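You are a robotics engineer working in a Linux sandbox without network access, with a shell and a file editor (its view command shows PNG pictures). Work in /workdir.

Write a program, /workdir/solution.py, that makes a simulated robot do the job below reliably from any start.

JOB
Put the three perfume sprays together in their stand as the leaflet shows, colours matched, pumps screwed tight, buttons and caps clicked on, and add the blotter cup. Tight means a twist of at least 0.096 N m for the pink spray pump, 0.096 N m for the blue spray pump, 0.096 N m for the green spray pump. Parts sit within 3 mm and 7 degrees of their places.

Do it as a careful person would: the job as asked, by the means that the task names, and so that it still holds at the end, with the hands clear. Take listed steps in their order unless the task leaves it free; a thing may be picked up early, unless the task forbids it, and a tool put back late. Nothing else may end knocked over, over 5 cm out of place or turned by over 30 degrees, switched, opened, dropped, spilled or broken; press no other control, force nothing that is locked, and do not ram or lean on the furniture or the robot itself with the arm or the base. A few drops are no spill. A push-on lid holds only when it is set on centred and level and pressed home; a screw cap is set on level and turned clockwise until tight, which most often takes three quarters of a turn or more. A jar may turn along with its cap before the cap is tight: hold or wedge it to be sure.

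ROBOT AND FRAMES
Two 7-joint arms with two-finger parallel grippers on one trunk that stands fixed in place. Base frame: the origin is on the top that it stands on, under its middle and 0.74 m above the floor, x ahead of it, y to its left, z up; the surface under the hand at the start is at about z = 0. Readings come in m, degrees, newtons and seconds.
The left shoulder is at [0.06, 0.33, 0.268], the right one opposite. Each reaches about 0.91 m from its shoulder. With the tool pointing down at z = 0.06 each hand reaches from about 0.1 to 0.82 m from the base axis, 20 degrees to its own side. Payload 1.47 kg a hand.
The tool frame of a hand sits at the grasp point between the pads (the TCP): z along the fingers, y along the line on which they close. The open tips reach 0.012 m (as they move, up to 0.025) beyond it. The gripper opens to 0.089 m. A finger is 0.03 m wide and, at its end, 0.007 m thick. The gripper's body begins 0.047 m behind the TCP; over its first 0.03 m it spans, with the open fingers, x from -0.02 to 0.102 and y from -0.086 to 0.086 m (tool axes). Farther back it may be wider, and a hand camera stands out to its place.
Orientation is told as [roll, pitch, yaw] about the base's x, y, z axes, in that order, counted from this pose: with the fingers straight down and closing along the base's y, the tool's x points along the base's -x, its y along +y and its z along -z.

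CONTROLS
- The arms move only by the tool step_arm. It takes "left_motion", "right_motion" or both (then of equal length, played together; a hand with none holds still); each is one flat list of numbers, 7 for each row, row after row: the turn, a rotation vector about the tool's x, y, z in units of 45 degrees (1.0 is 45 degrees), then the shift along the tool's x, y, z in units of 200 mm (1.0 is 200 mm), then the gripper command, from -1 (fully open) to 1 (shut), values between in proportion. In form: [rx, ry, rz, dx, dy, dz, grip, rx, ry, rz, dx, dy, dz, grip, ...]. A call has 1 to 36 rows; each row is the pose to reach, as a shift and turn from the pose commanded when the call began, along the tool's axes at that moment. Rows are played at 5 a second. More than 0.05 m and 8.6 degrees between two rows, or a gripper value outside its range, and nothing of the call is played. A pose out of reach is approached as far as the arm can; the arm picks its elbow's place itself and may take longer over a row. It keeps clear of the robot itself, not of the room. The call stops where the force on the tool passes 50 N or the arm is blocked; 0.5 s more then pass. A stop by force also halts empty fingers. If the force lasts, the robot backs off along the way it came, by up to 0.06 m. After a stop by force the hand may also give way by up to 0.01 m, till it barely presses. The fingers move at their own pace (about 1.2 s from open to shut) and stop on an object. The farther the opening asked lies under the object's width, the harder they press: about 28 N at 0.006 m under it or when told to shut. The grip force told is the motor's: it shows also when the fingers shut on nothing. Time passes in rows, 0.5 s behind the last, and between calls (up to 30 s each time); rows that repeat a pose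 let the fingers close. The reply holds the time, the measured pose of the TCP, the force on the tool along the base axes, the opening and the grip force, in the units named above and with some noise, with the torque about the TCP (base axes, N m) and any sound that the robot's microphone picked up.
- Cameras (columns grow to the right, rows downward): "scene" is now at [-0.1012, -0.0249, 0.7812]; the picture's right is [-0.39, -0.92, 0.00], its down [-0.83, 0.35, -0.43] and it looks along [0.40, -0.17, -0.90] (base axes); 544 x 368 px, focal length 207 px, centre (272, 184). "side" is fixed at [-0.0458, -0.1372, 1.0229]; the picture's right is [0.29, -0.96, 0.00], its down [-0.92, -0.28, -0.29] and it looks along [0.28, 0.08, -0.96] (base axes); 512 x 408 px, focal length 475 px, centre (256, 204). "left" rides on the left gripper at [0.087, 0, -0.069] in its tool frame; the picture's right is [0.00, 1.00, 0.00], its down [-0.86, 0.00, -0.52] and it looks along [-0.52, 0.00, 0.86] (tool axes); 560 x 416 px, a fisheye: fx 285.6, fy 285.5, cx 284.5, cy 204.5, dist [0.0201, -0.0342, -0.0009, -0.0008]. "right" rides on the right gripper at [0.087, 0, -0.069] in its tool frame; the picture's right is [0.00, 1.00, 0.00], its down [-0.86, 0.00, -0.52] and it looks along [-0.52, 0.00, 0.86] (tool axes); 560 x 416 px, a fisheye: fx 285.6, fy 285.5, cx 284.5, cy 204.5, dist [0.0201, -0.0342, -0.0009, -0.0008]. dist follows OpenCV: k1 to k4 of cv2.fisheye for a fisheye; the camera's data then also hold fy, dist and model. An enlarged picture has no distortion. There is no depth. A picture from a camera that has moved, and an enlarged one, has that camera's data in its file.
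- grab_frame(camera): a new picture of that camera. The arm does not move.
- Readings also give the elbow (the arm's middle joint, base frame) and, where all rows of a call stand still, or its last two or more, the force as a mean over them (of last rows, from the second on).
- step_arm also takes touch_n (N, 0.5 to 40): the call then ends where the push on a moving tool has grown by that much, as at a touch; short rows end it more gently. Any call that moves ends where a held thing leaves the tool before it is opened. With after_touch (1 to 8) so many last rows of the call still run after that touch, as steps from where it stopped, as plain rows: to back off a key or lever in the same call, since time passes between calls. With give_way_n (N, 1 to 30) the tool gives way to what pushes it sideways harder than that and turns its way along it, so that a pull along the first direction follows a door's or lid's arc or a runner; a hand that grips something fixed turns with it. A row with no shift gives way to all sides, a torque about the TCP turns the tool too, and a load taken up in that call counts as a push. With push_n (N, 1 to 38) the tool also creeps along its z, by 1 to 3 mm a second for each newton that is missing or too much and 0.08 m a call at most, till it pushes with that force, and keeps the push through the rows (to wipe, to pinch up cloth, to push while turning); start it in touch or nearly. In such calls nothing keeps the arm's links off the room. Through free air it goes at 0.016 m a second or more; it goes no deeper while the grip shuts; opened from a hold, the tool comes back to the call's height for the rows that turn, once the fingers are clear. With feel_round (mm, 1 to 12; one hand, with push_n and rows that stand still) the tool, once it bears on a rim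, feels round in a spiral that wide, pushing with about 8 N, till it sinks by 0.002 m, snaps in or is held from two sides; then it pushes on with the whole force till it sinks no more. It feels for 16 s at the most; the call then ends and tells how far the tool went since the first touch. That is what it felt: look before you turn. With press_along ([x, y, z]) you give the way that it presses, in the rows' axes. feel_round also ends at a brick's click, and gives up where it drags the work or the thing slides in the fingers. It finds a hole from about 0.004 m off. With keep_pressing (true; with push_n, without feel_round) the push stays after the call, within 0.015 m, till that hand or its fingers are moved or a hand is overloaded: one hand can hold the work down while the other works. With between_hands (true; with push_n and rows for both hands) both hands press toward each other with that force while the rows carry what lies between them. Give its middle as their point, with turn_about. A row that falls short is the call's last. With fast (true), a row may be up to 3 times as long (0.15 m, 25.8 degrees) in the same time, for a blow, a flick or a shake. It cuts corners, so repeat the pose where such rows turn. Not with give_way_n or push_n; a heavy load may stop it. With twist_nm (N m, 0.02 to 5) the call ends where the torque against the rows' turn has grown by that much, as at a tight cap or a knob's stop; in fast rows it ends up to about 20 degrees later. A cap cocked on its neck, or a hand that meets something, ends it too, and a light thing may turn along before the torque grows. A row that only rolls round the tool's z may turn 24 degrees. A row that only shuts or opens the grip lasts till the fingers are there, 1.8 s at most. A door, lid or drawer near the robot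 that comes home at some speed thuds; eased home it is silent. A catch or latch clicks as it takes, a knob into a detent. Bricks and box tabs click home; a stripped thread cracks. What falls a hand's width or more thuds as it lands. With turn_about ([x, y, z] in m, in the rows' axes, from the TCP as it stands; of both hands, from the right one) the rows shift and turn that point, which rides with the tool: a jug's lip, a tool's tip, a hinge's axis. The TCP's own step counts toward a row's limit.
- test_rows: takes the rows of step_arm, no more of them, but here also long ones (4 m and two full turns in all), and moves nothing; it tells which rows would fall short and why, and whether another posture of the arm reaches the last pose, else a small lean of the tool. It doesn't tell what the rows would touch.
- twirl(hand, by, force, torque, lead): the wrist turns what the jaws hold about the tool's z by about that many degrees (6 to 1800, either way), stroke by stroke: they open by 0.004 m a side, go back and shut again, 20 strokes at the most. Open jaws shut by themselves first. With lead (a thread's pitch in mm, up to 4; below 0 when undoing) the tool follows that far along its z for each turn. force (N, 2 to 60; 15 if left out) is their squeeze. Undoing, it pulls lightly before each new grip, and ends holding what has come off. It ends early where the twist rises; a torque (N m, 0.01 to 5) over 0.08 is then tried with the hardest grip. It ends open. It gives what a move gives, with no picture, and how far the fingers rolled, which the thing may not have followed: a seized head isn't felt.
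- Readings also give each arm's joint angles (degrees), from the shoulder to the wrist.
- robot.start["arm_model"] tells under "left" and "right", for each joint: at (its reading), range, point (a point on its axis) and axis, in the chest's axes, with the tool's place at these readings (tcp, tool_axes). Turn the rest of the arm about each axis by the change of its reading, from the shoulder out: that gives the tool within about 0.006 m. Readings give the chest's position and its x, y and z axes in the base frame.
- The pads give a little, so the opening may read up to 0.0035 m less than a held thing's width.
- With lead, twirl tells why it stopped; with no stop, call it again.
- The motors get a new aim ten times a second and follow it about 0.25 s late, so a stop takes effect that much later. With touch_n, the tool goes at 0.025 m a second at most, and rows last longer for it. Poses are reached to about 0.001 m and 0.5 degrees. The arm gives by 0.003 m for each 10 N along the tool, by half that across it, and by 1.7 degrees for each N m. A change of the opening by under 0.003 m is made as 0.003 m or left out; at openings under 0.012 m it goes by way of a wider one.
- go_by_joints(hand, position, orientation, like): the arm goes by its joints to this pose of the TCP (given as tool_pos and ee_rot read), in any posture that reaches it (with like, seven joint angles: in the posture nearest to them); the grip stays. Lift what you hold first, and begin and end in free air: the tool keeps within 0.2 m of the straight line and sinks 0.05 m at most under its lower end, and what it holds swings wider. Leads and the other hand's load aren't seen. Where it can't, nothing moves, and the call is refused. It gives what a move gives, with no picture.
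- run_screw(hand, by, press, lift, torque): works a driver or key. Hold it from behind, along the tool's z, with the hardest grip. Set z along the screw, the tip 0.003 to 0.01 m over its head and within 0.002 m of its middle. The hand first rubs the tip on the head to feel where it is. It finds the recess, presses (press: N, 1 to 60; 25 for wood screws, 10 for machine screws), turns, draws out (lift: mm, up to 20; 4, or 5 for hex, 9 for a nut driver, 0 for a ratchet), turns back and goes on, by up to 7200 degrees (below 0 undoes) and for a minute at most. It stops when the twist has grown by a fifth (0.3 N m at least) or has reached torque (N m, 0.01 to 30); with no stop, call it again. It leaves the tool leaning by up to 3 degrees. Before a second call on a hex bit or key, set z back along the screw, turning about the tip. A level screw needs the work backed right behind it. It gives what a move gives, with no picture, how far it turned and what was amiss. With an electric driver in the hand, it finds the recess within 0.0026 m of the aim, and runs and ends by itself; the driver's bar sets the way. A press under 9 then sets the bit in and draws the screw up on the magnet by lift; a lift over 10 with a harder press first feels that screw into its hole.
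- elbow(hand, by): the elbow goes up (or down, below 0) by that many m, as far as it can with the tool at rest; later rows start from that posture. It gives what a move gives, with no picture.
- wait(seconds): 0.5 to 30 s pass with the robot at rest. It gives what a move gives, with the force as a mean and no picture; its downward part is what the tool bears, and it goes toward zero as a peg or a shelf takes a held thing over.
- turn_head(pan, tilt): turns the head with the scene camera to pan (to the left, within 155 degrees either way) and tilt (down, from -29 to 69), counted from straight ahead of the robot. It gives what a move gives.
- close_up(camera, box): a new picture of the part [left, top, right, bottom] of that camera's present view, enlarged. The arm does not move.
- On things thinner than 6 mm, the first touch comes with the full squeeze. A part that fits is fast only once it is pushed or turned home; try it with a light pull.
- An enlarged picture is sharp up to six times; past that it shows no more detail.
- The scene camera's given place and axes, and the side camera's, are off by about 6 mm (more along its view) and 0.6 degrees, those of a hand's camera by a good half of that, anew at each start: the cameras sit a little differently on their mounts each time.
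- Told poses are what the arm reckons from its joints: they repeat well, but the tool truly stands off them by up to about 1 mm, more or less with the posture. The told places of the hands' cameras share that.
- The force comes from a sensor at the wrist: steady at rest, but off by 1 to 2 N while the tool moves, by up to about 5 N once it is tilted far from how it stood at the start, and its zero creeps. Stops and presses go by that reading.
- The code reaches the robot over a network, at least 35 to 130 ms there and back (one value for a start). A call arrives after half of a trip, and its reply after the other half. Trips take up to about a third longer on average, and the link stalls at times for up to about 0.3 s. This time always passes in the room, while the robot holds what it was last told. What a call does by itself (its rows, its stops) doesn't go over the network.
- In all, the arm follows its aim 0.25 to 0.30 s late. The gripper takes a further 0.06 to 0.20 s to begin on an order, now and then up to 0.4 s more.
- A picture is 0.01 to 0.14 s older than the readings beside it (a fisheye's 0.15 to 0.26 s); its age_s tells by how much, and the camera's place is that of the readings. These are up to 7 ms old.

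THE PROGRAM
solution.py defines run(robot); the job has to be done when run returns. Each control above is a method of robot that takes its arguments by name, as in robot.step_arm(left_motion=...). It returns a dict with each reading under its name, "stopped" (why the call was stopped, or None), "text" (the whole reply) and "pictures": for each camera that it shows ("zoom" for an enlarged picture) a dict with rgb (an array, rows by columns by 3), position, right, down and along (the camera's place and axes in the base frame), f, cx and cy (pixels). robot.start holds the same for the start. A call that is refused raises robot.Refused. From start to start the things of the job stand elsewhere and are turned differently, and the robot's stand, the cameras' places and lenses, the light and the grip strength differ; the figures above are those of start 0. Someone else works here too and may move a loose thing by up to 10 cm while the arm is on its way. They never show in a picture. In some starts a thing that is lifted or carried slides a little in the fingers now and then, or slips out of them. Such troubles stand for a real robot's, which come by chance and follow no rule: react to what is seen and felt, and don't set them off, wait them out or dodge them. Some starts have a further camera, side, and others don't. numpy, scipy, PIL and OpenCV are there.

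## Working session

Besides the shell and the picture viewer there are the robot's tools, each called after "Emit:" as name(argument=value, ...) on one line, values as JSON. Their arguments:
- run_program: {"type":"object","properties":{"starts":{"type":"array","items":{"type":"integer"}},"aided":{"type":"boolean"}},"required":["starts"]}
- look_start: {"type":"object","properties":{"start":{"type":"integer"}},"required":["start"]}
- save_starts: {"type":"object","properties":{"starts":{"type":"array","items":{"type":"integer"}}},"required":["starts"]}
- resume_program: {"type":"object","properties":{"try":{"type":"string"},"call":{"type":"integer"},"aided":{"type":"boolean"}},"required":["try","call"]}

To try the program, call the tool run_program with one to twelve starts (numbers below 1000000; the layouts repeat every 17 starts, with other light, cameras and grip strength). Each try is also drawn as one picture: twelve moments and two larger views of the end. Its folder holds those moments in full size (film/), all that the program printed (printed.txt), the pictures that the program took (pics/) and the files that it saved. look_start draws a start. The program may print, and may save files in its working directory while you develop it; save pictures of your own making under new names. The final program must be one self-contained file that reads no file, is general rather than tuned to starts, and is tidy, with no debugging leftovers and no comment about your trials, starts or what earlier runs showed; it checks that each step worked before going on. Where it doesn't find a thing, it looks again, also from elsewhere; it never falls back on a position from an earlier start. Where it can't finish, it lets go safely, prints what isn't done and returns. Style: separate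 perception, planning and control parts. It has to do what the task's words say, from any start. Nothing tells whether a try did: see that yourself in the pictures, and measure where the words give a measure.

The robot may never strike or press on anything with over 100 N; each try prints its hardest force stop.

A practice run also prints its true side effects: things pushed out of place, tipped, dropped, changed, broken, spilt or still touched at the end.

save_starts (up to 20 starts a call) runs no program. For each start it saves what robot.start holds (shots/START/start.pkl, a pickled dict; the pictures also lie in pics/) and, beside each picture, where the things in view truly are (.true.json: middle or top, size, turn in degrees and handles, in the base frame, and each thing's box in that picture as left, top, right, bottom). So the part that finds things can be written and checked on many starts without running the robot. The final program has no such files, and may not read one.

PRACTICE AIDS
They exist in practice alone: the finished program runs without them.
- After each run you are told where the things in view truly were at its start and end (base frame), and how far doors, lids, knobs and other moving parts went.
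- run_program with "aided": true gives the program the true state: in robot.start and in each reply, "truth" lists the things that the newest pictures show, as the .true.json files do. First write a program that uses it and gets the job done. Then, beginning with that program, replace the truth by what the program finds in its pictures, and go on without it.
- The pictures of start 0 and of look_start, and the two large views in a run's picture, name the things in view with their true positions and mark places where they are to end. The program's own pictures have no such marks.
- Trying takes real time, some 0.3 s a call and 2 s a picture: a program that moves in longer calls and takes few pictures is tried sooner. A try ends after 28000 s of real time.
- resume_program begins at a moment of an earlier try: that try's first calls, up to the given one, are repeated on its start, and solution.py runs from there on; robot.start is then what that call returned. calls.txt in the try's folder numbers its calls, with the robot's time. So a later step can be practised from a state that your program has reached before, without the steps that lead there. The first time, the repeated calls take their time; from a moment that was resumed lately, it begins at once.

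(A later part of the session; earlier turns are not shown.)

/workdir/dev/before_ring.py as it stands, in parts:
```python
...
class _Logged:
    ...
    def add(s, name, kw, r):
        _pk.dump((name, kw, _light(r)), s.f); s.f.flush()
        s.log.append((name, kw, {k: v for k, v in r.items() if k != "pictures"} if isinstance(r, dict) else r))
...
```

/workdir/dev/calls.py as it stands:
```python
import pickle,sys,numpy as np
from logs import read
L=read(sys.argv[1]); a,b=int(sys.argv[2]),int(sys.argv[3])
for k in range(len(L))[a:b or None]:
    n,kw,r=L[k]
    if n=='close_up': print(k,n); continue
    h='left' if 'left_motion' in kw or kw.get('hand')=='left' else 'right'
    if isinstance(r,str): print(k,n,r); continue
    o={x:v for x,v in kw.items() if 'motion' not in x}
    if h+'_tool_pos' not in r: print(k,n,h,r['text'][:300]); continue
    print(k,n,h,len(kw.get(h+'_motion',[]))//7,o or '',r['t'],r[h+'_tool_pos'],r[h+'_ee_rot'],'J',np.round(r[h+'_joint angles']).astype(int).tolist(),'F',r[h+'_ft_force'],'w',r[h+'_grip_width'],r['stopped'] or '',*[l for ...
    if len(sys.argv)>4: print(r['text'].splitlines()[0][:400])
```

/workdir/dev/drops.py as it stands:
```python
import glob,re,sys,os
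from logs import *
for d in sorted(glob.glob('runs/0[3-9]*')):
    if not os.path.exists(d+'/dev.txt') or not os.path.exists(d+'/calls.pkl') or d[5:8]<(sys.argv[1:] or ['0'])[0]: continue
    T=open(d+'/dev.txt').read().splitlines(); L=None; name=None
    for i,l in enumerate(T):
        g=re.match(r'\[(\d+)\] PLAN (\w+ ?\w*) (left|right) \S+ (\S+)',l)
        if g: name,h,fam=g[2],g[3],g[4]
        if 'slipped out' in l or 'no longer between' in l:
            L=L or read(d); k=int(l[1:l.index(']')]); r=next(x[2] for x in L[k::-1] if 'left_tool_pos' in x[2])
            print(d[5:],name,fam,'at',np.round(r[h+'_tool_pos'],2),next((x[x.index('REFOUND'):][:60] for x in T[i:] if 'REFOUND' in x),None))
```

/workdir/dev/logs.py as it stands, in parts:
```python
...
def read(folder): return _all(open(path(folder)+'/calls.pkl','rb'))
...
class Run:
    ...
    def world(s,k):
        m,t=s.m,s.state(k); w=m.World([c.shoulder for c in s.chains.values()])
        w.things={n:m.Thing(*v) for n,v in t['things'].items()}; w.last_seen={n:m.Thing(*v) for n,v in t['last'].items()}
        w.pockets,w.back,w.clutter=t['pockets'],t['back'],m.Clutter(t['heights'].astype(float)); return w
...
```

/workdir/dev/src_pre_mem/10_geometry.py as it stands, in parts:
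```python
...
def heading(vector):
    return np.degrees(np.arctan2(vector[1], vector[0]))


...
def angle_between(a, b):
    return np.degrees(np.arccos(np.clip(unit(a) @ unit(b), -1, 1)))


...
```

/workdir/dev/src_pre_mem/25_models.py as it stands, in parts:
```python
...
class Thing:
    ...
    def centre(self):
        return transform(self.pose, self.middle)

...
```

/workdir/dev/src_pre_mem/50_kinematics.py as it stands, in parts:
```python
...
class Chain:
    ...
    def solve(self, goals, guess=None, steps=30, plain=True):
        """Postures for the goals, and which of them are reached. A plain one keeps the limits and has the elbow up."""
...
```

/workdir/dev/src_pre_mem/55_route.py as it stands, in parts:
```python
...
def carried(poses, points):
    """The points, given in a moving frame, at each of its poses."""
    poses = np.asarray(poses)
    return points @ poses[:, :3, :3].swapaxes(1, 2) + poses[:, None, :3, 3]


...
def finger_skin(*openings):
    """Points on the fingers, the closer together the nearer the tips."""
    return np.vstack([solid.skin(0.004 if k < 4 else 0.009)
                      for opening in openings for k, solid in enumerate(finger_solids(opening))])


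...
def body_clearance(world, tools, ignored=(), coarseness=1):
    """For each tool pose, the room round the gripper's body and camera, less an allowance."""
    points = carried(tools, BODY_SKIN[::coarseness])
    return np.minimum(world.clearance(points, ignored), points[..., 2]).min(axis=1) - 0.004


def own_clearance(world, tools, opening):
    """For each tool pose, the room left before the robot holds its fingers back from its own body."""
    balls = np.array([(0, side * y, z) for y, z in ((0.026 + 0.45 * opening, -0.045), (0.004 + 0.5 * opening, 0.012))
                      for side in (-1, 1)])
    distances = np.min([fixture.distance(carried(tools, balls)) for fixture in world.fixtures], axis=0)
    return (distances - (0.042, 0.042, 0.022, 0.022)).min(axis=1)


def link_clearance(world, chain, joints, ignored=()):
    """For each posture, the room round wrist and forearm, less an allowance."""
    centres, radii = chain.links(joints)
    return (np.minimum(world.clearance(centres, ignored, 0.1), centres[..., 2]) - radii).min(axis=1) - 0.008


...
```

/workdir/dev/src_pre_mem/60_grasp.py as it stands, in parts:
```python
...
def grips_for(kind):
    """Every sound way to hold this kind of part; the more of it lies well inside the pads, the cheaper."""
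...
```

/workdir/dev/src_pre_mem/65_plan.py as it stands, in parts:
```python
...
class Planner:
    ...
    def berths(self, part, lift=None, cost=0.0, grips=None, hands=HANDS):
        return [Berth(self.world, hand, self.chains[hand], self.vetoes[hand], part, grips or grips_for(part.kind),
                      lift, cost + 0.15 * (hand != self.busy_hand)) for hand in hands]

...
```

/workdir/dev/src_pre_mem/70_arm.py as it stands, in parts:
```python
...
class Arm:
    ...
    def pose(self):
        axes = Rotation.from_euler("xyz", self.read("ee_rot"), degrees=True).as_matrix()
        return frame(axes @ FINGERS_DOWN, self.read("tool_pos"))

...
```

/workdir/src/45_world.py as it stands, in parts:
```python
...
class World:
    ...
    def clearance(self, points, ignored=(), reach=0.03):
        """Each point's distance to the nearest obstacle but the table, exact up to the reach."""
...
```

```bash
cd /workdir && export PYTHONPATH=dev:$PYTHONPATH OMP_NUM_THREADS=1
grep -n "cup" runs/056_start308/dev.txt | cut -c1-170; cat dev/pics.py dev/ovl.py; grep -l "REFOUND.*\(bottle\|cup\)" runs/*/dev.txt
```

```text
295:[1167] PLAN cup right 0.3 fam0/0 w34 u0 v-1 to[ 0.325 -0.138  0.012] | c0.0 tilt0 cam-0 o48 e1 l1 | c0.3 tilt0 cam60 o48 e1 l1 t None
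296:[1173]   meas cup a0.96/51 [0.4,0.4,-0.5]
297:[1175]   meas cup a0.91/51 [0.3,0.4,-0.5]
298:[1177]   meas cup a0.94/53 [0.3,0.3,-0.5]
301:[1337] VISIT cup right c0.1 tilt0 cam30 o0 e1 l1
302:[1342] VISIT cup left c0.2 tilt0 cam-60 o0 e1 l1
304:[1521] REFOUND cup [ 0.516 -0.186  0.017] [0.95 0.32 0.  ] ([0.515, -0.186, 0.017], 90)
305:[1521] PLAN cup right 1.3 fam0/105 w34 u-8 v7 to[ 0.45  -0.376  0.017] | c0.5 tilt21 cam15 o48 e1 l1 | c0.4 tilt21 cam86 o48 e1 l1 t None
306:[1527]   meas cup a0.95/57 [0.6,0.9,-0.2]
307:[1529]   meas cup a0.92/58 [0.9,0.9,-0.2]
308:[1531]   meas cup a0.88/57 [0.8,0.9,-0.2]
313:[1543] PLAN cup left 3.9 fam0/60 w34 u-13 v0 to[ 0.325 -0.138  0.012] | c1.5 tilt30 cam90 o48 e1 l1 | c2.2 tilt60 cam0 o48 e1 l1 t 2832.4
314:[1555]   meas cup a0.62/49 [-3.3,0.2,-0.2]
315:[1557]   meas cup a0.40/45 [-2.8,0.1,-0.2]
316:[1559]   meas cup a0.45/41 [-2.3,0.1,-0.2]
324:[1576]   insp cup 0.52 0.52 0.52 [0.0,0.0,0.0] err [0.4,1.4,-0.5]
"""pics.py folder cols size k k k ... (k:x,y,half crops)"""
import sys; from logs import *; from mont import mont
L=read(sys.argv[1]); ims=[]
for a in sys.argv[4:]:
    k,*c=a.replace(':',',').split(','); im=next(iter(full(L[int(k)][2])['pictures'].values()))['rgb'][...,::-1].copy()
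    if c: x,y,h=map(int,c); im=im[max(y-h,0):y+h,max(x-h,0):x+h]
    ims.append(im)
mont(ims,'/workdir/dev/a.png',int(sys.argv[2]),int(sys.argv[3]),sys.argv[4:])
"""ovl.py run:call:thing ... -> fitted outline over the picture"""
import sys
from logs import *; from mont import mont
def draw(m,v,pic,thing,others,crop=True):
    im=pic[...,::-1].copy(); S=2; im=cv2.resize(im,None,fx=S,fy=S,interpolation=cv2.INTER_CUBIC); P=[]
    for paint,p,n in m.visible_outline(v,thing,others):
        gap,cl,_,sc=m.edge_gaps(v,paint,p,n,0.0015); px=v.project(p)
        for a,g,c,nn in zip(px,gap/sc,cl,n):
            cv2.circle(im,tuple(((a+.5)*S).astype(int)),2,(0,0,255),-1)
            if c>.2: cv2.circle(im,tuple(((a+g*nn+.5)*S).astype(int)),2,(0,255,0),-1)
    q=v.project(m.transform(thing.pose,thing.vertices))*S; c=(q.min(0)+q.max(0))/2; h=int(np.ptp(q,axis=0).max()*.6); x,y=c.astype(int)
    return im[max(y-h,0):y+h,max(x-h,0):x+h] if crop else im
if __name__=='__main__':
  ims=[];Rs={};lab=[]
  for a in sys.argv[1:]:
    d,k,name=a.split(':'); k=int(k); R=Rs.setdefault(d,None) or Run(d); Rs[d]=R; m=R.m; W=R.world(k); v=R.view(k); o=W.others(name)
    f=m.fit_part(W[name],[v],o,0.005,6); lab.append(f'{a[4:]} {f.agreement:.2f}/{f.samples}')
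    ims.append(draw(m,v,full(R.log[k][2])['pictures']['zoom']['rgb'],W[name].at(f.pose),o))
  mont(ims,'/workdir/dev/a.png',4,420,lab)
runs/036_start22/dev.txt
runs/037_start22/dev.txt
runs/038_start25/dev.txt
runs/051_start103/dev.txt
runs/056_start307/dev.txt
runs/056_start308/dev.txt
runs/056_start311/dev.txt
runs/056_start314/dev.txt
```

```bash
cd /workdir && export PYTHONPATH=dev:$PYTHONPATH OMP_NUM_THREADS=1; grep "REFOUND.*\(bottle\|cup\)" runs/*/dev.txt | cut -c1-170; sed -n 295,326p runs/056_start308/dev.txt | cut -c1-140; python3 - <<'E'
from logs import *
L=read('056_start308')
print([k for k in range(1180,1560) if L[k][0]=='close_up'])
E
python3 dev/pics.py 056_start308 3 500 1527 1529 1531 1555 1557 1559
```

```text
runs/036_start22/dev.txt:[44] REFOUND pink bottle [ 0.123 -0.076  0.018] [-0.05  1.   -0.  ] ([0.122, -0.076, 0.018], 90)
runs/037_start22/dev.txt:[44] REFOUND pink bottle [ 0.123 -0.076  0.018] [-0.05  1.   -0.  ] ([0.122, -0.076, 0.018], 90)
runs/038_start25/dev.txt:[878] REFOUND cup [0.442 0.293 0.041] [-0.  0.  1.] ([0.442, 0.293, 0.042], 0)
runs/051_start103/dev.txt:[887] REFOUND cup [ 0.186 -0.392  0.041] [-0. -0.  1.] ([0.186, -0.393, 0.042], 0)
runs/056_start307/dev.txt:[925] REFOUND cup [ 0.186 -0.393  0.041] [-0.  0.  1.] ([0.186, -0.393, 0.042], 0)
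runs/056_start308/dev.txt:[1521] REFOUND cup [ 0.516 -0.186  0.017] [0.95 0.32 0.  ] ([0.515, -0.186, 0.017], 90)
runs/056_start311/dev.txt:[374] REFOUND green bottle [0.08  0.067 0.03 ] [-0.  0.  1.] ([0.079, 0.068, 0.031], 0)
runs/056_start311/dev.txt:[422] REFOUND green bottle [0.08  0.068 0.031] [0. 0. 1.] ([0.079, 0.068, 0.031], 0)
runs/056_start314/dev.txt:[492] REFOUND blue bottle [0.32  0.584 0.012] [ 0.63  0.78 -0.  ] ([0.313, 0.576, 0.012], 90)
[1167] PLAN cup right 0.3 fam0/0 w34 u0 v-1 to[ 0.325 -0.138  0.012] | c0.0 tilt0 cam-0 o48 e1 l1 | c0.3 tilt0 cam60 o48 e1 l1 t None
[1173]   meas cup a0.96/51 [0.4,0.4,-0.5]
[1175]   meas cup a0.91/51 [0.3,0.4,-0.5]
[1177]   meas cup a0.94/53 [0.3,0.3,-0.5]
[1179]   hold w33.7  truth-belief [-0.2,-0.5,0.7] tilt 0 vs 0
[1180] Trouble: the part slipped out of the right hand.
[1337] VISIT cup right c0.1 tilt0 cam30 o0 e1 l1
[1342] VISIT cup left c0.2 tilt0 cam-60 o0 e1 l1
[1476] Trouble: the part slipped out of the right hand.
[1521] REFOUND cup [ 0.516 -0.186  0.017] [0.95 0.32 0.  ] ([0.515, -0.186, 0.017], 90)
[1521] PLAN cup right 1.3 fam0/105 w34 u-8 v7 to[ 0.45  -0.376  0.017] | c0.5 tilt21 cam15 o48 e1 l1 | c0.4 tilt21 cam86 o48 e1 l1 t None
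[1527]   meas cup a0.95/57 [0.6,0.9,-0.2]
[1529]   meas cup a0.92/58 [0.9,0.9,-0.2]
[1531]   meas cup a0.88/57 [0.8,0.9,-0.2]
[1533]   hold w33.7  truth-belief [-1.6,-0.7,0.2] tilt 90 vs 90
[1535]   hold w33.7  truth-belief [-0.9,-1.1,0.5] tilt 90 vs 90
[1539]   hold w33.7  truth-belief [0.7,-1.1,0.6] tilt 90 vs 90
[1541]   feel False short by [-0.1,-0.0,0.9] F [0.6 0.4 2. ]
[1543] PLAN cup left 3.9 fam0/60 w34 u-13 v0 to[ 0.325 -0.138  0.012] | c1.5 tilt30 cam90 o48 e1 l1 | c2.2 tilt60 cam0 o48 e1 l1 t 2832.4
[1555]   meas cup a0.62/49 [-3.3,0.2,-0.2]
[1557]   meas cup a0.40/45 [-2.8,0.1,-0.2]
[1559]   meas cup a0.45/41 [-2.3,0.1,-0.2]
[1561]   hold w33.7  truth-belief [2.0,0.5,-0.3] tilt 90 vs 90
[1563]   hold w33.7  truth-belief [2.0,0.3,-0.3] tilt 90 vs 90
[1568]   meas stand a0.99/52 [-0.2,0.7,-0.0]
[1570]   meas stand a0.98/58 [-0.2,0.5,-0.0]
[1571]   hold w33.7  truth-belief [0.4,-0.4,1.5] tilt 1 vs 0
[1571]   AIM error [0.2,0.2]
[1573]   feel False short by [-0.1,-0.1,-0.0] F [-0.2 -0.4 -0.1]
[1576]   insp cup 0.52 0.52 0.52 [0.0,0.0,0.0] err [0.4,1.4,-0.5]
[1582] All parts are fitted.
[1582] real s 5090 cpu 1031 MB 298 {'step_arm': 2211, 'test_rows': 683, 'go_by_joints': 124, 'close_up': 443, 'twirl': 386}
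[1185, 1189, 1193, 1197, 1201, 1205, 1208, 1209, 1210, 1211, 1212, 1213, 1216, 1217, 1218, 1219, 1222, 1223, 1226, 1227, 1228, 1229, 1230, 1231, 1234, 1237, 1238, 1239, 1243, 1247, 1251, 1255, 1259, 1263, 1268, 1273, 1277, 1285, 1288, 1291, 1294, 1297, 1300, 1304, 1307, 1310, 1317, 1320, 1321, 1322, 1325, 1326, 1327, 1331, 1332, 1335, 1336, 1337, 1342, 1353, 1363, 1367, 1371, 1375, 1379, 1383, 1388, 1392, 1396, 1404, 1407, 1410, 1413, 1416, 1419, 1423, 1426, 1429, 1436, 1437, 1440, 1441, 1442, 1443, 1446, 1447, 1448, 1449, 1453, 1454, 1455, 1458, 1461, 1462, 1466, 1470, 1474, 1480, 1483, 1486, 1489, 1492, 1495, 1498, 1499, 1500, 1503, 1504, 1507, 1508, 1509, 1510, 1513, 1514, 1515, 1516, 1519, 1520, 1521, 1527, 1529, 1531, 1533, 1535, 1539, 1555, 1557, 1559]
```

View /workdir/dev/a.png

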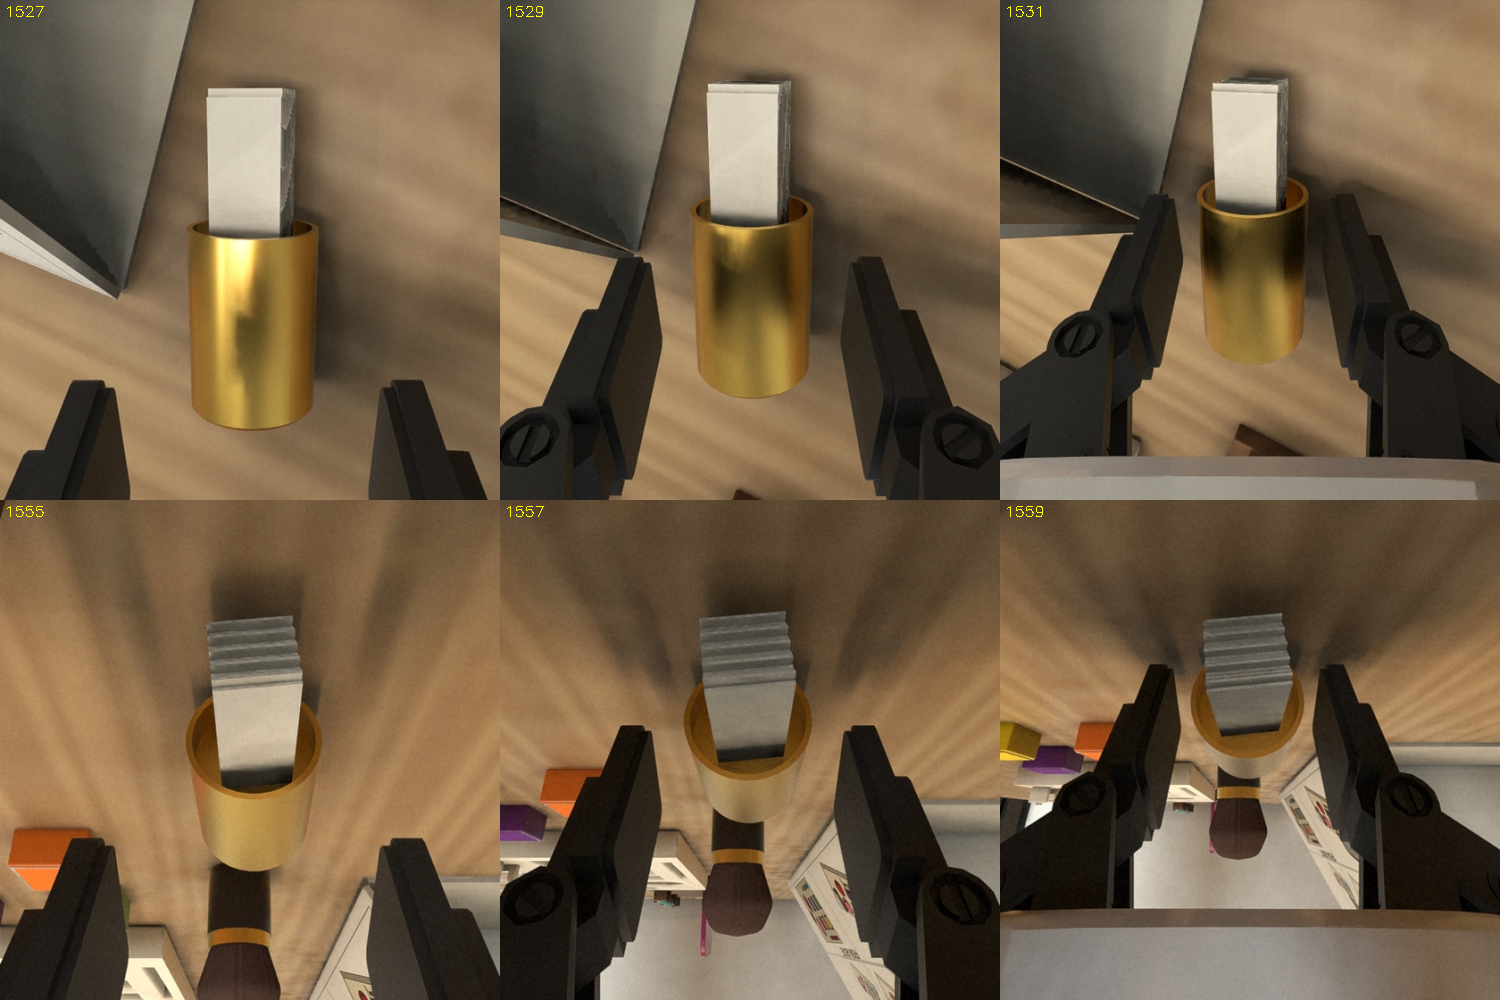

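```bash
cd /workdir && export PYTHONPATH=dev:$PYTHONPATH OMP_NUM_THREADS=1; python3 dev/calls.py 056_start308 1178 1186 v | cut -c1-330;  python3 dev/calls.py 056_start308 1474 1479 | cut -c1-330; python3 dev/pics.py 056_start308 4 400 1179 1185 1337 1474; python3 dev/drops.py | cut -c1-200 | tail -30
```

```text
1178 step_arm right 2  2364.2 [0.4509, -0.3315, 0.051] [0.1, 0.1, 179.9] J [23, 5, -22, 145, 4, 30, -3] F [-0.1, 0.4, -0.4] w 0.0337 
t: 2364.2
1179 close_up
1180 step_arm right 7  2365.7 [0.4516, -0.3316, 0.1017] [0.1, 0.1, 179.9] J [22, -3, -23, 144, -2, 39, 2] F [-0.3, 0.3, -1.2] w 0.0181 stopped in row 5 (right hand): the held thing left the tool; the commanded pose is now the measured one
t: 2365.7
1181 step_arm right 7  2367.7 [0.4512, -0.3314, 0.151] [0.0, 0.1, 179.9] J [22, -10, -22, 140, -5, 49, 4] F [-0.1, 0.2, -1.1] w 0.0181 
t: 2367.7
1182 test_rows right every row is in reach
1183 step_arm right 19  2372.5 [0.1489, -0.0857, 0.3602] [-0.1, 20.0, -110.3] J [60, -61, 5, 145, 7, 76, -7] F [0.7, 1.1, -0.1] w 0.0181 
t: 2372.5
1184 step_arm right 2  2373.5 [0.1491, -0.0857, 0.3601] [-0.1, 20.0, -110.3] J [60, -61, 5, 145, 7, 76, -7] F [0.7, 0.9, -0.1] w 0.0181 
t: 2373.5
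1185 close_up
1474 close_up
1475 test_rows right every row is in reach
1476 step_arm right 13  2745.6 [0.4641, -0.2159, 0.3614] [-0.9, 19.9, -163.4] J [-27, -33, 32, 126, 24, 64, -20] F [0.8, 0.9, -0.1] w 0.0 stopped in row 10 (right hand): the held thing left the tool; the commanded pose is now the measured one heard: thud
1477 step_arm left 4  2747.0 [0.3303, 0.6518, 0.3601] [-0.2, 0.1, -129.9] J [20, -24, -56, 106, -20, 88, 18] F [0.4, 0.4, -0.5] w 0.0 
1478 test_rows right every row is in reach
042_start24 blue pump lean-90 at [0.44 0.15 0.15] REFOUND blue pump [0.336 0.132 0.018] [ 0.74 -0.5  -0.45] ([
042_start34 green cap lean0 at [0.45 0.2  0.24] REFOUND green cap [ 0.371 -0.006  0.014] [-0.  0. -1.] ([0.3
045_start24 green pump fam4/-150 at [0.45 0.29 0.08] REFOUND green pump [0.485 0.064 0.012] [-0.3   0.95 -0.  ] (
045_start24 green pump fam3/90 at [0.49 0.19 0.09] REFOUND pink cap [ 0.175 -0.043  0.013] [-0.  0.  1.] ([0.17
047_start19 pink pump fam2/-90 at [ 0.26 -0.02  0.09] REFOUND pink pump [ 0.268 -0.05   0.018] [ 0.11 -0.88 -0.45]
047_start19 green pump fam0/-30 at [0.33 0.31 0.09] REFOUND green pump [0.401 0.24  0.012] [-0.8   0.59 -0.  ] (
047_start19 green pump fam0/-90 at [0.39 0.25 0.15] REFOUND green pump [0.426 0.358 0.012] [-0.9  -0.44 -0.  ] (
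047_start19 pink cap fam0/-15 at [ 0.42 -0.04  0.11] REFOUND pink cap [ 0.459 -0.042  0.013] [-0.  0.  1.] ([0.46
048_start31 pink pump fam0/60 at [ 0.23 -0.04  0.09] REFOUND pink pump [0.184 0.007 0.012] [ 0.65  0.76 -0.  ] ([
053_start109 pink pump fam2/-90 at [0.49 0.26 0.36] REFOUND pink pump [0.627 0.182 0.012] [0.97 0.26 0.  ] ([0.6
053_start109 blue pump fam0/-90 at [0.43 0.11 0.15] REFOUND blue pump [ 0.417 -0.028  0.012] [-0.34  0.94  0.  ]
053_start115 blue cap fam0/0 at [0.56 0.13 0.09] REFOUND blue cap [0.504 0.073 0.012] [0.68 0.74 0.  ] ([0.50
056_start308 blue cap fam0/0 at [ 0.22 -0.02  0.09] REFOUND blue cap [0.207 0.004 0.012] [-0.33  0.94  0.  ] ([0
056_start308 cup fam0/0 at [ 0.45 -0.33  0.1 ] REFOUND cup [ 0.516 -0.186  0.017] [0.95 0.32 0.  ] ([0.515,
056_start308 cup fam0/0 at [ 0.46 -0.22  0.36] REFOUND cup [ 0.516 -0.186  0.017] [0.95 0.32 0.  ] ([0.515,
056_start314 blue bottle fam0/0 at [0.36 0.61 0.17] REFOUND blue bottle [0.32  0.584 0.012] [ 0.63  0.78 -0.  ] 
056_start314 pink pump fam0/90 at [0.45 0.58 0.09] REFOUND pink pump [0.419 0.616 0.012] [ 0.03 -1.   -0.  ] ([
056_start314 blue pump fam0/-30 at [0.35 0.71 0.14] REFOUND blue pump [0.226 0.749 0.012] [0.96 0.27 0.  ] ([0.2
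```

View /workdir/dev/a.png

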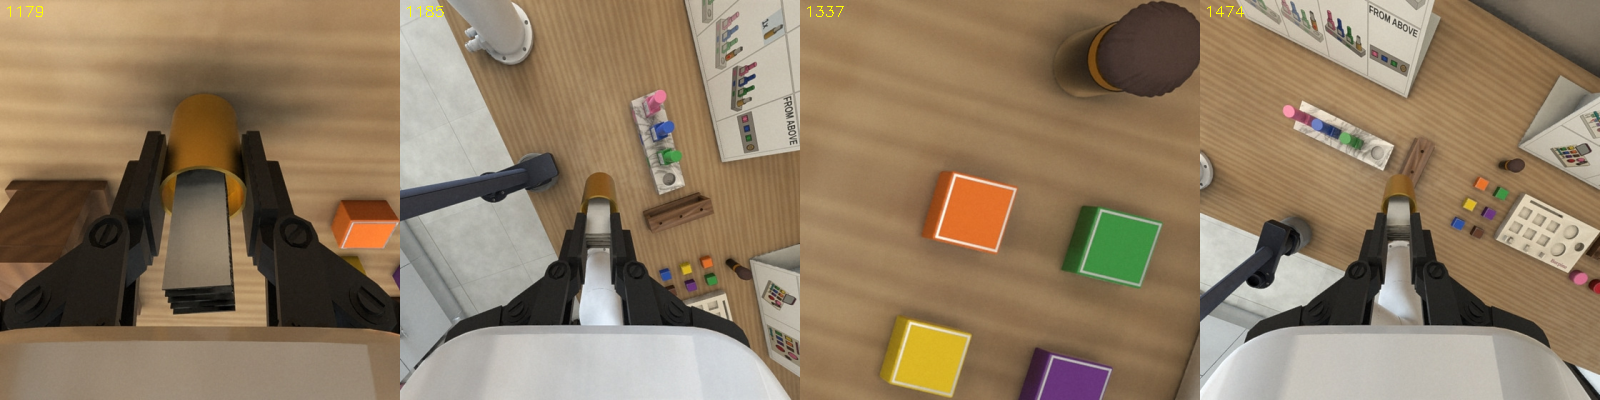

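```bash
cd /workdir && export PYTHONPATH=dev:$PYTHONPATH OMP_NUM_THREADS=1
cat > dev/t71.py <<'E'
"""why no hold: t71.py run call part"""
import sys
from logs import *
R=Run(sys.argv[1]); m=R.m; W=R.world(int(sys.argv[2])); P=m.Planner(W,R.chains); part=W[sys.argv[3]]
print(part.centre.round(3))
for b in P.berths(part):
    print(b.hand,{k:round(v,1) for k,v in b.least.items() if v<np.inf})
    rows=[]
    for g in m.grips_for(part.kind):
        r=b.rough[g.family]
        if not np.isfinite(r).any(): continue
        tools=part.pose@g.spins[np.isfinite(r)]@g.pose; o=g.width+.006
        fin=W.clearance(m.carried(tools,m.finger_skin(o)),b.ignored,.01).min(1); own=m.own_clearance(W,tools,o); body=m.body_clearance(W,tools,b.ignored)
        low=m.carried(tools,m.finger_skin(o))[...,2].min(1)
        for t,c,*x in zip(tools,r[np.isfinite(r)],fin,own,body,low):
            if x[3]>.0018: rows.append((min(x[:3]),g.family,round(g.cost,1),round(c,1),round(m.angle_between(t[:3,2],-m.Z)),round(m.heading(t[:3,0])),(np.array(x)*1000).round().tolist()))
    rows.sort(key=lambda r:-r[0]); seen=set()
    for r in rows:
        if (r[1],r[5]) not in seen and len(seen)<8: seen.add((r[1],r[5])); print(r[1:])
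E
python3 dev/t71.py 056_start310 622 'blue button'; python3 dev/t71.py 056_start311 324 'green bottle'; grep "PLAN blue button" runs/0*_start{21,38,55}/dev.txt runs/056_start310/dev.txt | cut -c1-220; grep -n "VETO\|Trouble" runs/056_start310/dev.txt | cut -c1-150 | tail
```

```text
[ 0.037 -0.17   0.006]
left {(0, 15): np.float64(3.0), (0, 9): np.float64(1.3), (0, 13): np.float64(0.7), (0, 14): np.float64(1.1)}
((0, 13), np.float64(1.8), np.float64(0.7), 30, 180, [35.0, 18.0, -1.0, 3.0])
((0, 9), np.float64(1.8), np.float64(1.3), 30, 0, [35.0, 18.0, -1.0, 3.0])
((0, 15), np.float64(1.8), np.float64(3.0), 60, 150, [5.0, -4.0, -3.0, 2.0])
((0, 9), np.float64(1.8), np.float64(2.3), 30, 15, [45.0, 25.0, -7.0, 3.0])
((0, 14), np.float64(1.8), np.float64(2.0), 45, 150, [7.0, 3.0, -12.0, 2.0])
((0, 14), np.float64(1.8), np.float64(1.4), 45, -150, [14.0, 41.0, -13.0, 2.0])
((0, 14), np.float64(1.8), np.float64(2.1), 45, -135, [2.0, 34.0, -13.0, 2.0])
((0, 15), np.float64(1.8), np.float64(3.0), 60, 165, [-7.0, 7.0, -13.0, 2.0])
right {}
[0.08  0.068 0.03 ]
left {(0, 9): np.float64(1.1), (0, 10): np.float64(1.4), (0, 12): np.float64(1.7), (0, 8): np.float64(1.8)}
((0, 8), np.float64(1.6), np.float64(1.8), 45, -26, [14.0, -0.0, 0.0, 10.0])
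((0, 9), np.float64(1.8), np.float64(1.1), 30, -26, [9.0, -9.0, 5.0, 14.0])
((0, 10), np.float64(1.7), np.float64(1.4), 15, -26, [2.0, -21.0, 9.0, 29.0])
((0, 12), np.float64(1.7), np.float64(1.7), 15, 154, [2.0, -21.0, 9.0, 29.0])
right {(0, 9): np.float64(1.4), (0, 13): np.float64(0.8), (0, 8): np.float64(2.2), (0, 14): np.float64(1.6)}
((0, 8), np.float64(1.6), np.float64(2.2), 45, -26, [14.0, -0.0, 0.0, 10.0])
((0, 14), np.float64(1.6), np.float64(1.6), 45, 154, [14.0, -0.0, 18.0, 10.0])
((0, 9), np.float64(1.8), np.float64(1.4), 30, -26, [9.0, -9.0, 5.0, 14.0])
((0, 13), np.float64(1.8), np.float64(0.8), 30, 154, [9.0, -9.0, 5.0, 14.0])
runs/023_start21/dev.txt:[739] PLAN blue button right 5.0 lean-30 w13 u12 v3 to[ 0.289 -0.032  0.09 ] | c2.2 tilt30 cam150 o27 e1 l1 | c1.0 tilt30 cam45 o27 e1 l1 t None
runs/038_start21/dev.txt:[562] PLAN blue button right 5.3 lean-30 w13 u12 v3 to[ 0.289 -0.032  0.085] | c2.2 tilt30 cam150 o27 e1 l1 | c1.4 tilt30 cam45 o27 e1 l1 t None
66:[402]   VETO [True, False] row 24: the arm is stretched; short by 0.042 m and 5.0 degrees; anothe
145:[623] Trouble: no safe way to do the next step was found.
148:[670] Trouble: no safe way to do the next step was found.grep: runs/0*_start38/dev.txt: No such file or directory
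grep: runs/0*_start55/dev.txt: No such file or directory
```

```bash
cd /workdir && export PYTHONPATH=dev:$PYTHONPATH OMP_NUM_THREADS=1; cat > dev/t72.py <<'E'
import sys
from logs import *
R=Run(sys.argv[1]); m=R.m; W=R.world(int(sys.argv[2])); part=W[sys.argv[3]]; ch=R.chains[sys.argv[4]]
print(ch.shoulder, [ (n,t.centre.round(3)) for n,t in W.things.items() if np.linalg.norm(t.centre-part.centre)<.2])
for fam in (9,10,11,12,13,14):
    g=min((g for g in m.grips_for(part.kind) if g.family==(0,fam)),key=lambda g:g.cost)
    tools=part.pose@g.spins@g.pose
    body=m.body_clearance(W,tools,(part.name,),5); j,ok=ch.solve(tools); lk=m.link_clearance(W,ch,j,(part.name,)); lk2=m.link_clearance(W,ch,j,(part.name,'base'))
    b2=m.body_clearance(W,tools,(part.name,'base'),1)
    for t,b,bb,jj,o,l,l2 in zip(tools,body,b2,j,ok,lk,lk2):
        if bb>-.005: print(fam*15-165,round(m.heading(t[:3,0])),'body',round(b*1000),round(bb*1000),o,'link',round(l*1000),round(l2*1000),np.degrees(jj).round())
E
python3 dev/t72.py 056_start310 622 'blue button' right; python3 dev/calls.py 038_start21 562 575 | cut -c1-200
```

```text
[ 0.060332 -0.329976  0.268   ] [('blue button', array([ 0.037, -0.17 ,  0.006])), ('cup', array([ 0.119, -0.13 ,  0.041]))]
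-30 -180 body 9 15 False link -60 90 [127. -17.  -1. 176. -35.  45. -23.]
-30 -165 body -4 15 False link -77 121 [131. -28.  -1. 183. -39.  47. -32.]
-30 -150 body -7 15 False link -100 137 [137. -75.  48. 197.  19.  69. -71.]
-30 -135 body -9 15 False link -106 137 [144. -82.  50. 199.  21.  68. -83.]
-30 -120 body -26 15 False link -102 137 [143. -92.  30. 199.   1.  67. -94.]
-30 -105 body -26 15 False link -101 126 [ 129. -101.   -9.  199.  -38.   67. -114.]
-30 -90 body -46 15 False link -75 137 [  64. -104.  -35.  193.  -41.   68. -169.]
-30 -75 body -43 15 False link -78 102 [ 138. -104.   39.  192.   46.   77.  170.]
-30 -60 body -30 15 False link -91 119 [ 108. -104.   24.  197.   44.   65.  148.]
-30 -45 body -19 14 False link -92 137 [ 67. -98.  10. 199.  42.  71.  97.]
-30 -30 body -7 0 False link -93 137 [ 54. -90.  11. 199.  44.  77.  70.]
-30 135 body 15 15 True link -20 -8 [112.  -6.   0. 166. -15.  49. -10.]
-30 150 body 15 15 True link -37 20 [117.  -8.   0. 168. -21.  48. -14.]
-30 165 body 15 15 False link -50 53 [122. -11.  -0. 172. -28.  46. -19.]
-15 -180 body -10 47 False link -97 119 [118. -64.  -8. 192. -24.  60. -51.]
-15 -165 body -13 47 False link -95 133 [120. -80. -12. 198. -28.  69. -65.]
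-15 -150 body -13 47 False link -94 131 [119. -86. -11. 199. -28.  68. -81.]
-15 -135 body -9 47 False link -96 126 [116. -90.  -9. 199. -27.  66. -99.]
-15 -120 body -12 42 False link -98 120 [ 112.  -93.   -8.  199.  -23.   64. -119.]
-15 -105 body -17 37 False link -101 115 [ 106.  -95.   -6.  199.  -16.   62. -142.]
-15 -90 body -38 26 False link -97 123 [  81. -103.  -28.  199.  -35.   72. -168.]
-15 -75 body -36 21 False link -96 126 [ 117. -103.   31.  199.   37.   72.  169.]
-15 -60 body -20 21 False link -110 112 [ 91. -96.   6. 199.  15.  62. 145.]
-15 -45 body -6 14 False link -110 117 [ 85. -94.   8. 199.  22.  64. 122.]
-15 -30 body -6 6 False link -105 122 [ 81. -91.   9. 199.  26.  66. 101.]
-15 -15 body -6 5 False link -101 128 [ 78. -86.  11. 199.  28.  68.  83.]
-15 0 body -6 7 False link -101 131 [ 77. -81.  12. 198.  28.  69.  67.]
-15 45 body 9 -3 False link -82 63 [ 86. -30.   2. 182.  17.  41.  29.]
-15 60 body 13 6 False link -68 44 [ 90. -25.   1. 179.  13.  40.  20.]
-15 75 body 5 1 False link -60 29 [ 93. -23.   1. 178.   8.  39.  12.]
-15 90 body 2 1 False link -56 21 [ 96. -22.   0. 177.   3.  39.   4.]
-15 105 body 2 1 False link -57 23 [100. -22.  -0. 177.  -2.  39.  -3.]
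-15 120 body 3 3 False link -62 30 [103. -23.  -1. 178.  -7.  39. -11.]
-15 135 body 13 23 False link -71 42 [107. -25.  -1. 179. -12.  40. -19.]
-15 150 body 3 32 False link -85 59 [110. -29.  -2. 181. -17.  41. -28.]
-15 165 body -7 44 False link -84 81 [114. -38.  -4. 185. -21.  44. -38.]
0 -180 body -12 21 False link -105 117 [ 98. -83.  -0. 198.  -0.  64. -82.]
0 -165 body -12 21 False link -105 117 [ 98. -83.  -0. 198.  -0.  64. -97.]
0 -150 body -11 22 False link -105 117 [  98.  -83.   -0.  198.   -0.   64. -112.]
0 -135 body -7 20 False link -105 117 [  98.  -83.   -0.  198.   -0.   64. -127.]
0 -120 body -9 25 False link -105 117 [  98.  -83.   -0.  198.   -0.   64. -142.]
0 -105 body -9 22 False link -107 117 [  98.  -83.   -5.  198.   -5.   65. -155.]
0 -90 body -20 16 False link -107 119 [  96.  -85.  -41.  199.  -44.   71. -161.]
0 -75 body -20 20 False link -102 119 [101. -85.  44. 199.  47.  72. 163.]
0 -60 body -11 21 False link -101 117 [ 99. -83.  10. 198.  12.  65. 156.]
0 -45 body -1 17 False link -105 117 [ 98. -83.  -0. 198.  -0.  65. 143.]
0 -30 body -2 18 False link -105 117 [ 98. -83.  -0. 198.  -0.  65. 128.]
0 -15 body -5 26 False link -105 117 [ 98. -83.  -0. 198.  -0.  65. 113.]
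0 0 body -7 6 False link -105 117 [ 98. -83.  -0. 198.  -0.  65.  98.]
0 15 body -5 -5 False link -105 117 [ 98. -83.  -0. 198.  -0.  65.  83.]
0 30 body -9 -5 False link -105 117 [ 98. -83.  -0. 198.  -0.  65.  68.]
0 45 body -12 -3 False link -105 117 [ 98. -83.  -0. 198.  -0.  65.  53.]
0 60 body -12 18 False link -105 117 [ 98. -83.  -0. 198.  -0.  65.  38.]
0 75 body -12 22 False link -105 117 [ 98. -83.  -0. 198.  -0.  64.  23.]
0 90 body -7 16 False link -105 117 [ 98. -83.  -0. 198.  -0.  64.   8.]
0 105 body -12 20 False link -105 117 [ 98. -83.  -0. 198.  -0.  64.  -7.]
0 120 body -12 21 False link -105 117 [ 98. -83.  -0. 198.  -0.  64. -22.]
0 135 body -12 17 False link -105 117 [ 98. -83.  -0. 198.  -0.  64. -37.]
0 150 body -12 18 False link -105 117 [ 98. -83.  -0. 198.  -0.  64. -52.]
0 165 body -12 27 False link -105 117 [ 98. -83.  -0. 198.  -0.  64. -67.]
15 180 body -9 3 False link -101 131 [  77.  -81.   12.  198.   28.   69. -113.]
15 -150 body -5 -5 False link -84 86 [  83.  -39.    4.  185.   21.   45. -141.]
15 -135 body -4 -4 False link -82 63 [  86.  -30.    2.  182.   17.   41. -151.]
15 -120 body 8 6 False link -69 44 [  95.  -26.   -7.  180.    7.   39. -157.]
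15 -105 body 8 5 False link -60 29 [ 108.  -24.  -20.  178.   -6.   39. -159.]
15 -90 body 3 10 False link -52 21 [ 121.  -24.  -33.  177.  -19.   41. -162.]
15 -75 body 3 19 False link -61 23 [ 74. -24.  35. 177.  20.  41. 162.]
15 -60 body 7 21 False link -67 31 [ 87. -24.  22. 178.   8.  40. 160.]
15 -45 body 21 23 False link -75 43 [100. -25.   8. 179.  -5.  39. 157.]
15 -30 body 16 32 False link -85 59 [110. -29.  -2. 181. -17.  41. 152.]
15 -15 body 6 33 False link -84 82 [114. -38.  -4. 185. -21.  44. 142.]
15 0 body -6 21 False link -98 120 [118. -65.  -8. 193. -24.  61. 129.]
15 15 body -6 18 False link -95 133 [120. -81. -12. 198. -28.  69. 115.]
15 30 body -9 18 False link -94 131 [119. -86. -11. 199. -28.  68.  99.]
15 45 body -9 19 False link -96 126 [116. -90.  -9. 199. -27.  66.  81.]
15 60 body -9 27 False link -98 120 [112. -93.  -8. 199. -23.  64.  61.]
15 75 body -13 37 False link -101 115 [106. -95.  -6. 199. -16.  62.  38.]
15 90 body -13 26 False link -104 111 [101. -96.  -3. 199.  -7.  60.  14.]
15 105 body -9 21 False link -106 110 [ 97. -96.   2. 199.   5.  60. -11.]
15 120 body -20 21 False link -110 112 [ 91. -96.   6. 199.  15.  62. -35.]
15 135 body -15 14 False link -110 117 [ 85. -94.   8. 199.  22.  64. -58.]
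15 150 body -9 6 False link -105 123 [ 81. -90.   9. 199.  26.  66. -79.]
15 165 body -9 5 False link -102 128 [ 78. -86.  11. 199.  28.  68. -97.]
30 -105 body 0 -2 False link -5 -5 [  99.   -5.  -10.  164.    8.   50. -172.]
30 -90 body 3 3 False link -41 -41 [ 105.   -4.  -10.  163.    2.   51. -177.]
30 -75 body 12 2 False link -44 -44 [ 91.  -4.  10. 163.  -2.  51. 177.]
30 -45 body 13 3 False link -22 -8 [102.  -6.  10. 166. -13.  49. 169.]
30 -30 body 31 23 False link -39 20 [108.  -8.   9. 168. -20.  47. 164.]
30 -15 body 26 44 False link -50 54 [116. -12.   7. 172. -27.  46. 160.]
30 0 body 11 44 False link -60 90 [125. -17.   1. 176. -35.  45. 156.]
30 15 body 4 44 False link -77 121 [131. -29.  -1. 183. -39.  47. 147.]
30 30 body 4 44 False link -100 137 [137. -75.  47. 197.  19.  69. 109.]
30 45 body -1 44 False link -105 137 [144. -82.  50. 199.  21.  68.  97.]
30 60 body -17 44 False link -102 137 [143. -92.  30. 199.   1.  67.  86.]
30 75 body -29 44 False link -101 126 [ 129. -101.  -10.  199.  -39.   67.   66.]
30 90 body -30 40 False link -78 137 [  63. -104.  -26.  195.  -26.   65.  -11.]
30 105 body -21 28 False link -97 119 [ 130. -104.   23.  196.   22.   63.   12.]
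30 120 body -30 21 False link -91 119 [ 108. -104.   24.  197.   44.   65.  -32.]
30 135 body -27 14 False link -92 137 [ 67. -98.  10. 199.  42.  71. -83.]
30 150 body -12 2 False link -93 137 [  54.  -90.   11.  199.   44.   77. -110.]
45 -30 body 13 4 False link 7 7 [132.   7.  -8. 157. -20.  59. 171.]
45 -15 body 29 29 False link 5 39 [131.   5.  -1. 161. -28.  58. 170.]
45 0 body 29 29 False link -4 73 [130.   1.   6. 165. -36.  55. 169.]
45 15 body 29 29 False link -11 105 [129.  -3.  14. 171. -44.  53. 168.]
45 30 body 28 29 False link -30 108 [129. -11.  22. 178. -47.  49. 163.]
45 45 body 8 29 False link -93 122 [142. -54.  52. 195.   1.  55. 123.]
45 60 body -19 29 False link -110 123 [153. -82.  75. 199.  31.  66.  96.]
45 75 body -50 29 False link -111 109 [157. -87.  71. 199.  33.  63.  86.]
45 90 body -55 29 False link -91 118 [  87. -104.  -36.  196.  -59.   52.   23.]
45 105 body -56 29 False link -97 17 [ -60. -104.    4.  196.   14.  133. -158.]
45 120 body -64 25 False link -96 137 [  57. -102.   31.  199.   85.   86.  -91.]
45 135 body -25 14 False link -92 137 [  32.  -94.    1.  199.   46.   88. -115.]
45 150 body 2 2 False link -96 137 [  31.  -82.   18.  199.   55.   91. -136.]
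562 close_up
563 test_rows right every row is in reach
564 test_rows right every row is in reach
565 test_rows right every row is in reach
566 step_arm right 20  1008.6 [0.0099, -0.1546, 0.3591] [0.0, -30.3, -29.8] J [69, -49, 35, 128, -1, 111, -61] F [-0.7, -0.2, -0.6] w 0.0273 
567 step_arm right 9  1011.0 [0.0104, -0.1543, 0.0826] [0.0, -30.2, -30.0] J [66, -36, 62, 163, 16, 65, -46] F [-0.2, 0.3, -0.7] w 0.0273 
568 close_up
569 step_arm right 10 {'touch_n': 4.0} 1013.7 [0.0275, -0.164, 0.0487] [0.0, -30.2, -30.0] J [62, -32, 66, 168, 16, 55, -44] F [-0.5, 0.3, -0.2] w 0.0273 
570 close_up
571 step_arm right 6 {'touch_n': 4.0} 1016.0 [0.0368, -0.1696, 0.0313] [0.1, -30.1, -30.0] J [69, -21, 56, 170, 3, 48, -34] F [-0.4, 0.0, -0.3] w 0.0273 
572 close_up
573 step_arm right 2  1018.1 [0.0368, -0.1695, 0.0314] [0.1, -30.1, -30.0] J [69, -21, 56, 170, 3, 48, -34] F [-0.5, 0.0, -0.4] w 0.0129 
574 close_up
```

```bash
cd /workdir && ls runs/056_start310 runs/056_start310/film | head -40
```

```text
runs/056_start310:
calls.pkl
calls.txt
dev.txt
film
film.png
pics
printed.txt
solution.py
states.pkl.gz

runs/056_start310/film:
00_0s.png
01_47s.png
02_73s.png
03_115s.png
04_175s.png
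05_273s.png
06_338s.png
07_491s.png
08_759s.png
09_1105s.png
10_1226s.png
11_1385s.png
```

```bash
cd /workdir && export PYTHONPATH=dev:$PYTHONPATH OMP_NUM_THREADS=1; cp -r src dev/src_056; cat dev/ed.py; grep -n '"base"\|OWN_BODY\|fixtures' src/*.py; cat dev/replay.py | head -20
```

```text
def sub(p,a,b):
    import glob
    p=glob.glob(f'/workdir/src/{p}*.py')[0] if not p.startswith('/') else p
    s=open(p).read(); assert s.count(a)==1,(p,s.count(a),a); open(p,'w').write(s.replace(a,b))
def between(p,a,b,new):
    """replace from the start of a up to (not including) b"""
    import glob
    p=glob.glob(f'/workdir/src/{p}*.py')[0]
    s=open(p).read(); assert s.count(a)==1,(p,s.count(a),a); i=s.index(a); j=s.index(b,i+1) if b else len(s); open(p,'w').write(s[:i]+new+s[j:])
src/25_models.py:121:def robot_fixtures(shoulders):
src/25_models.py:125:    fixtures = [Thing("mast", pose=frame(), solids=mast)]
src/25_models.py:128:        fixtures.append(Thing("base", pose=frame(origin=shoulder * (1, 1, 0)),
src/25_models.py:130:    return fixtures
src/45_world.py:64:        self.fixtures = robot_fixtures(shoulders)
src/45_world.py:85:        return [thing for thing in [*self.things.values(), *self.fixtures] if thing.name not in names]
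src/55_route.py:10:OWN_BODY = ("mast", "base")    # the robot keeps its arms off these by itself
src/55_route.py:50:    distances = np.min([fixture.distance(carried(tools, balls)) for fixture in world.fixtures], axis=0)
src/55_route.py:62:    return world.clearance(carried(tools, Cylinder.ring(0.08, -0.247, 12)), OWN_BODY, 0.1).min(axis=1) - 0.05
src/55_route.py:68:    own, plain = (link_clearance(world, chain, postures, OWN_BODY).min()
src/75_crew.py:116:        slabs = [] if world.pockets else [find_slab(kind, views, world.fixtures) for kind in ("stand", "holder")]
src/75_crew.py:163:        best = best_views(previews, near * (1, 1, 0) + lattice(0.06, 0.03), self.world.fixtures, 6)
"""Replay robot: feeds a run's log.pkl to a (changed) program, as long as the calls match."""
import pickle, sys, glob, importlib.util, types
class End(BaseException): pass
class Replay:
    class Refused(Exception): pass
    def __init__(s, folder, stop=None, loose=False):
        s.loose = loose
        s.log = pickle.load(open(f'{folder}/log.pkl', 'rb')); s.start = s.log[0][2]; s.k = 0; s.stop = stop
    def __getattr__(s, name):
        def call(**kw):
            s.k += 1
            if s.k >= len(s.log) or s.k == s.stop: raise End(f'end at {s.k}')
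            n, k, r = s.log[s.k]
            if name == 'close_up' and s.loose:
                j = s.k
                while j > 0 and s.log[j - 1][0] == 'close_up': j -= 1
                near = []
                while j < len(s.log) and s.log[j][0] == 'close_up': near.append(j); j += 1
                if not near: s.k -= 1; return s.last
                s.k = near[-1] - 1
```

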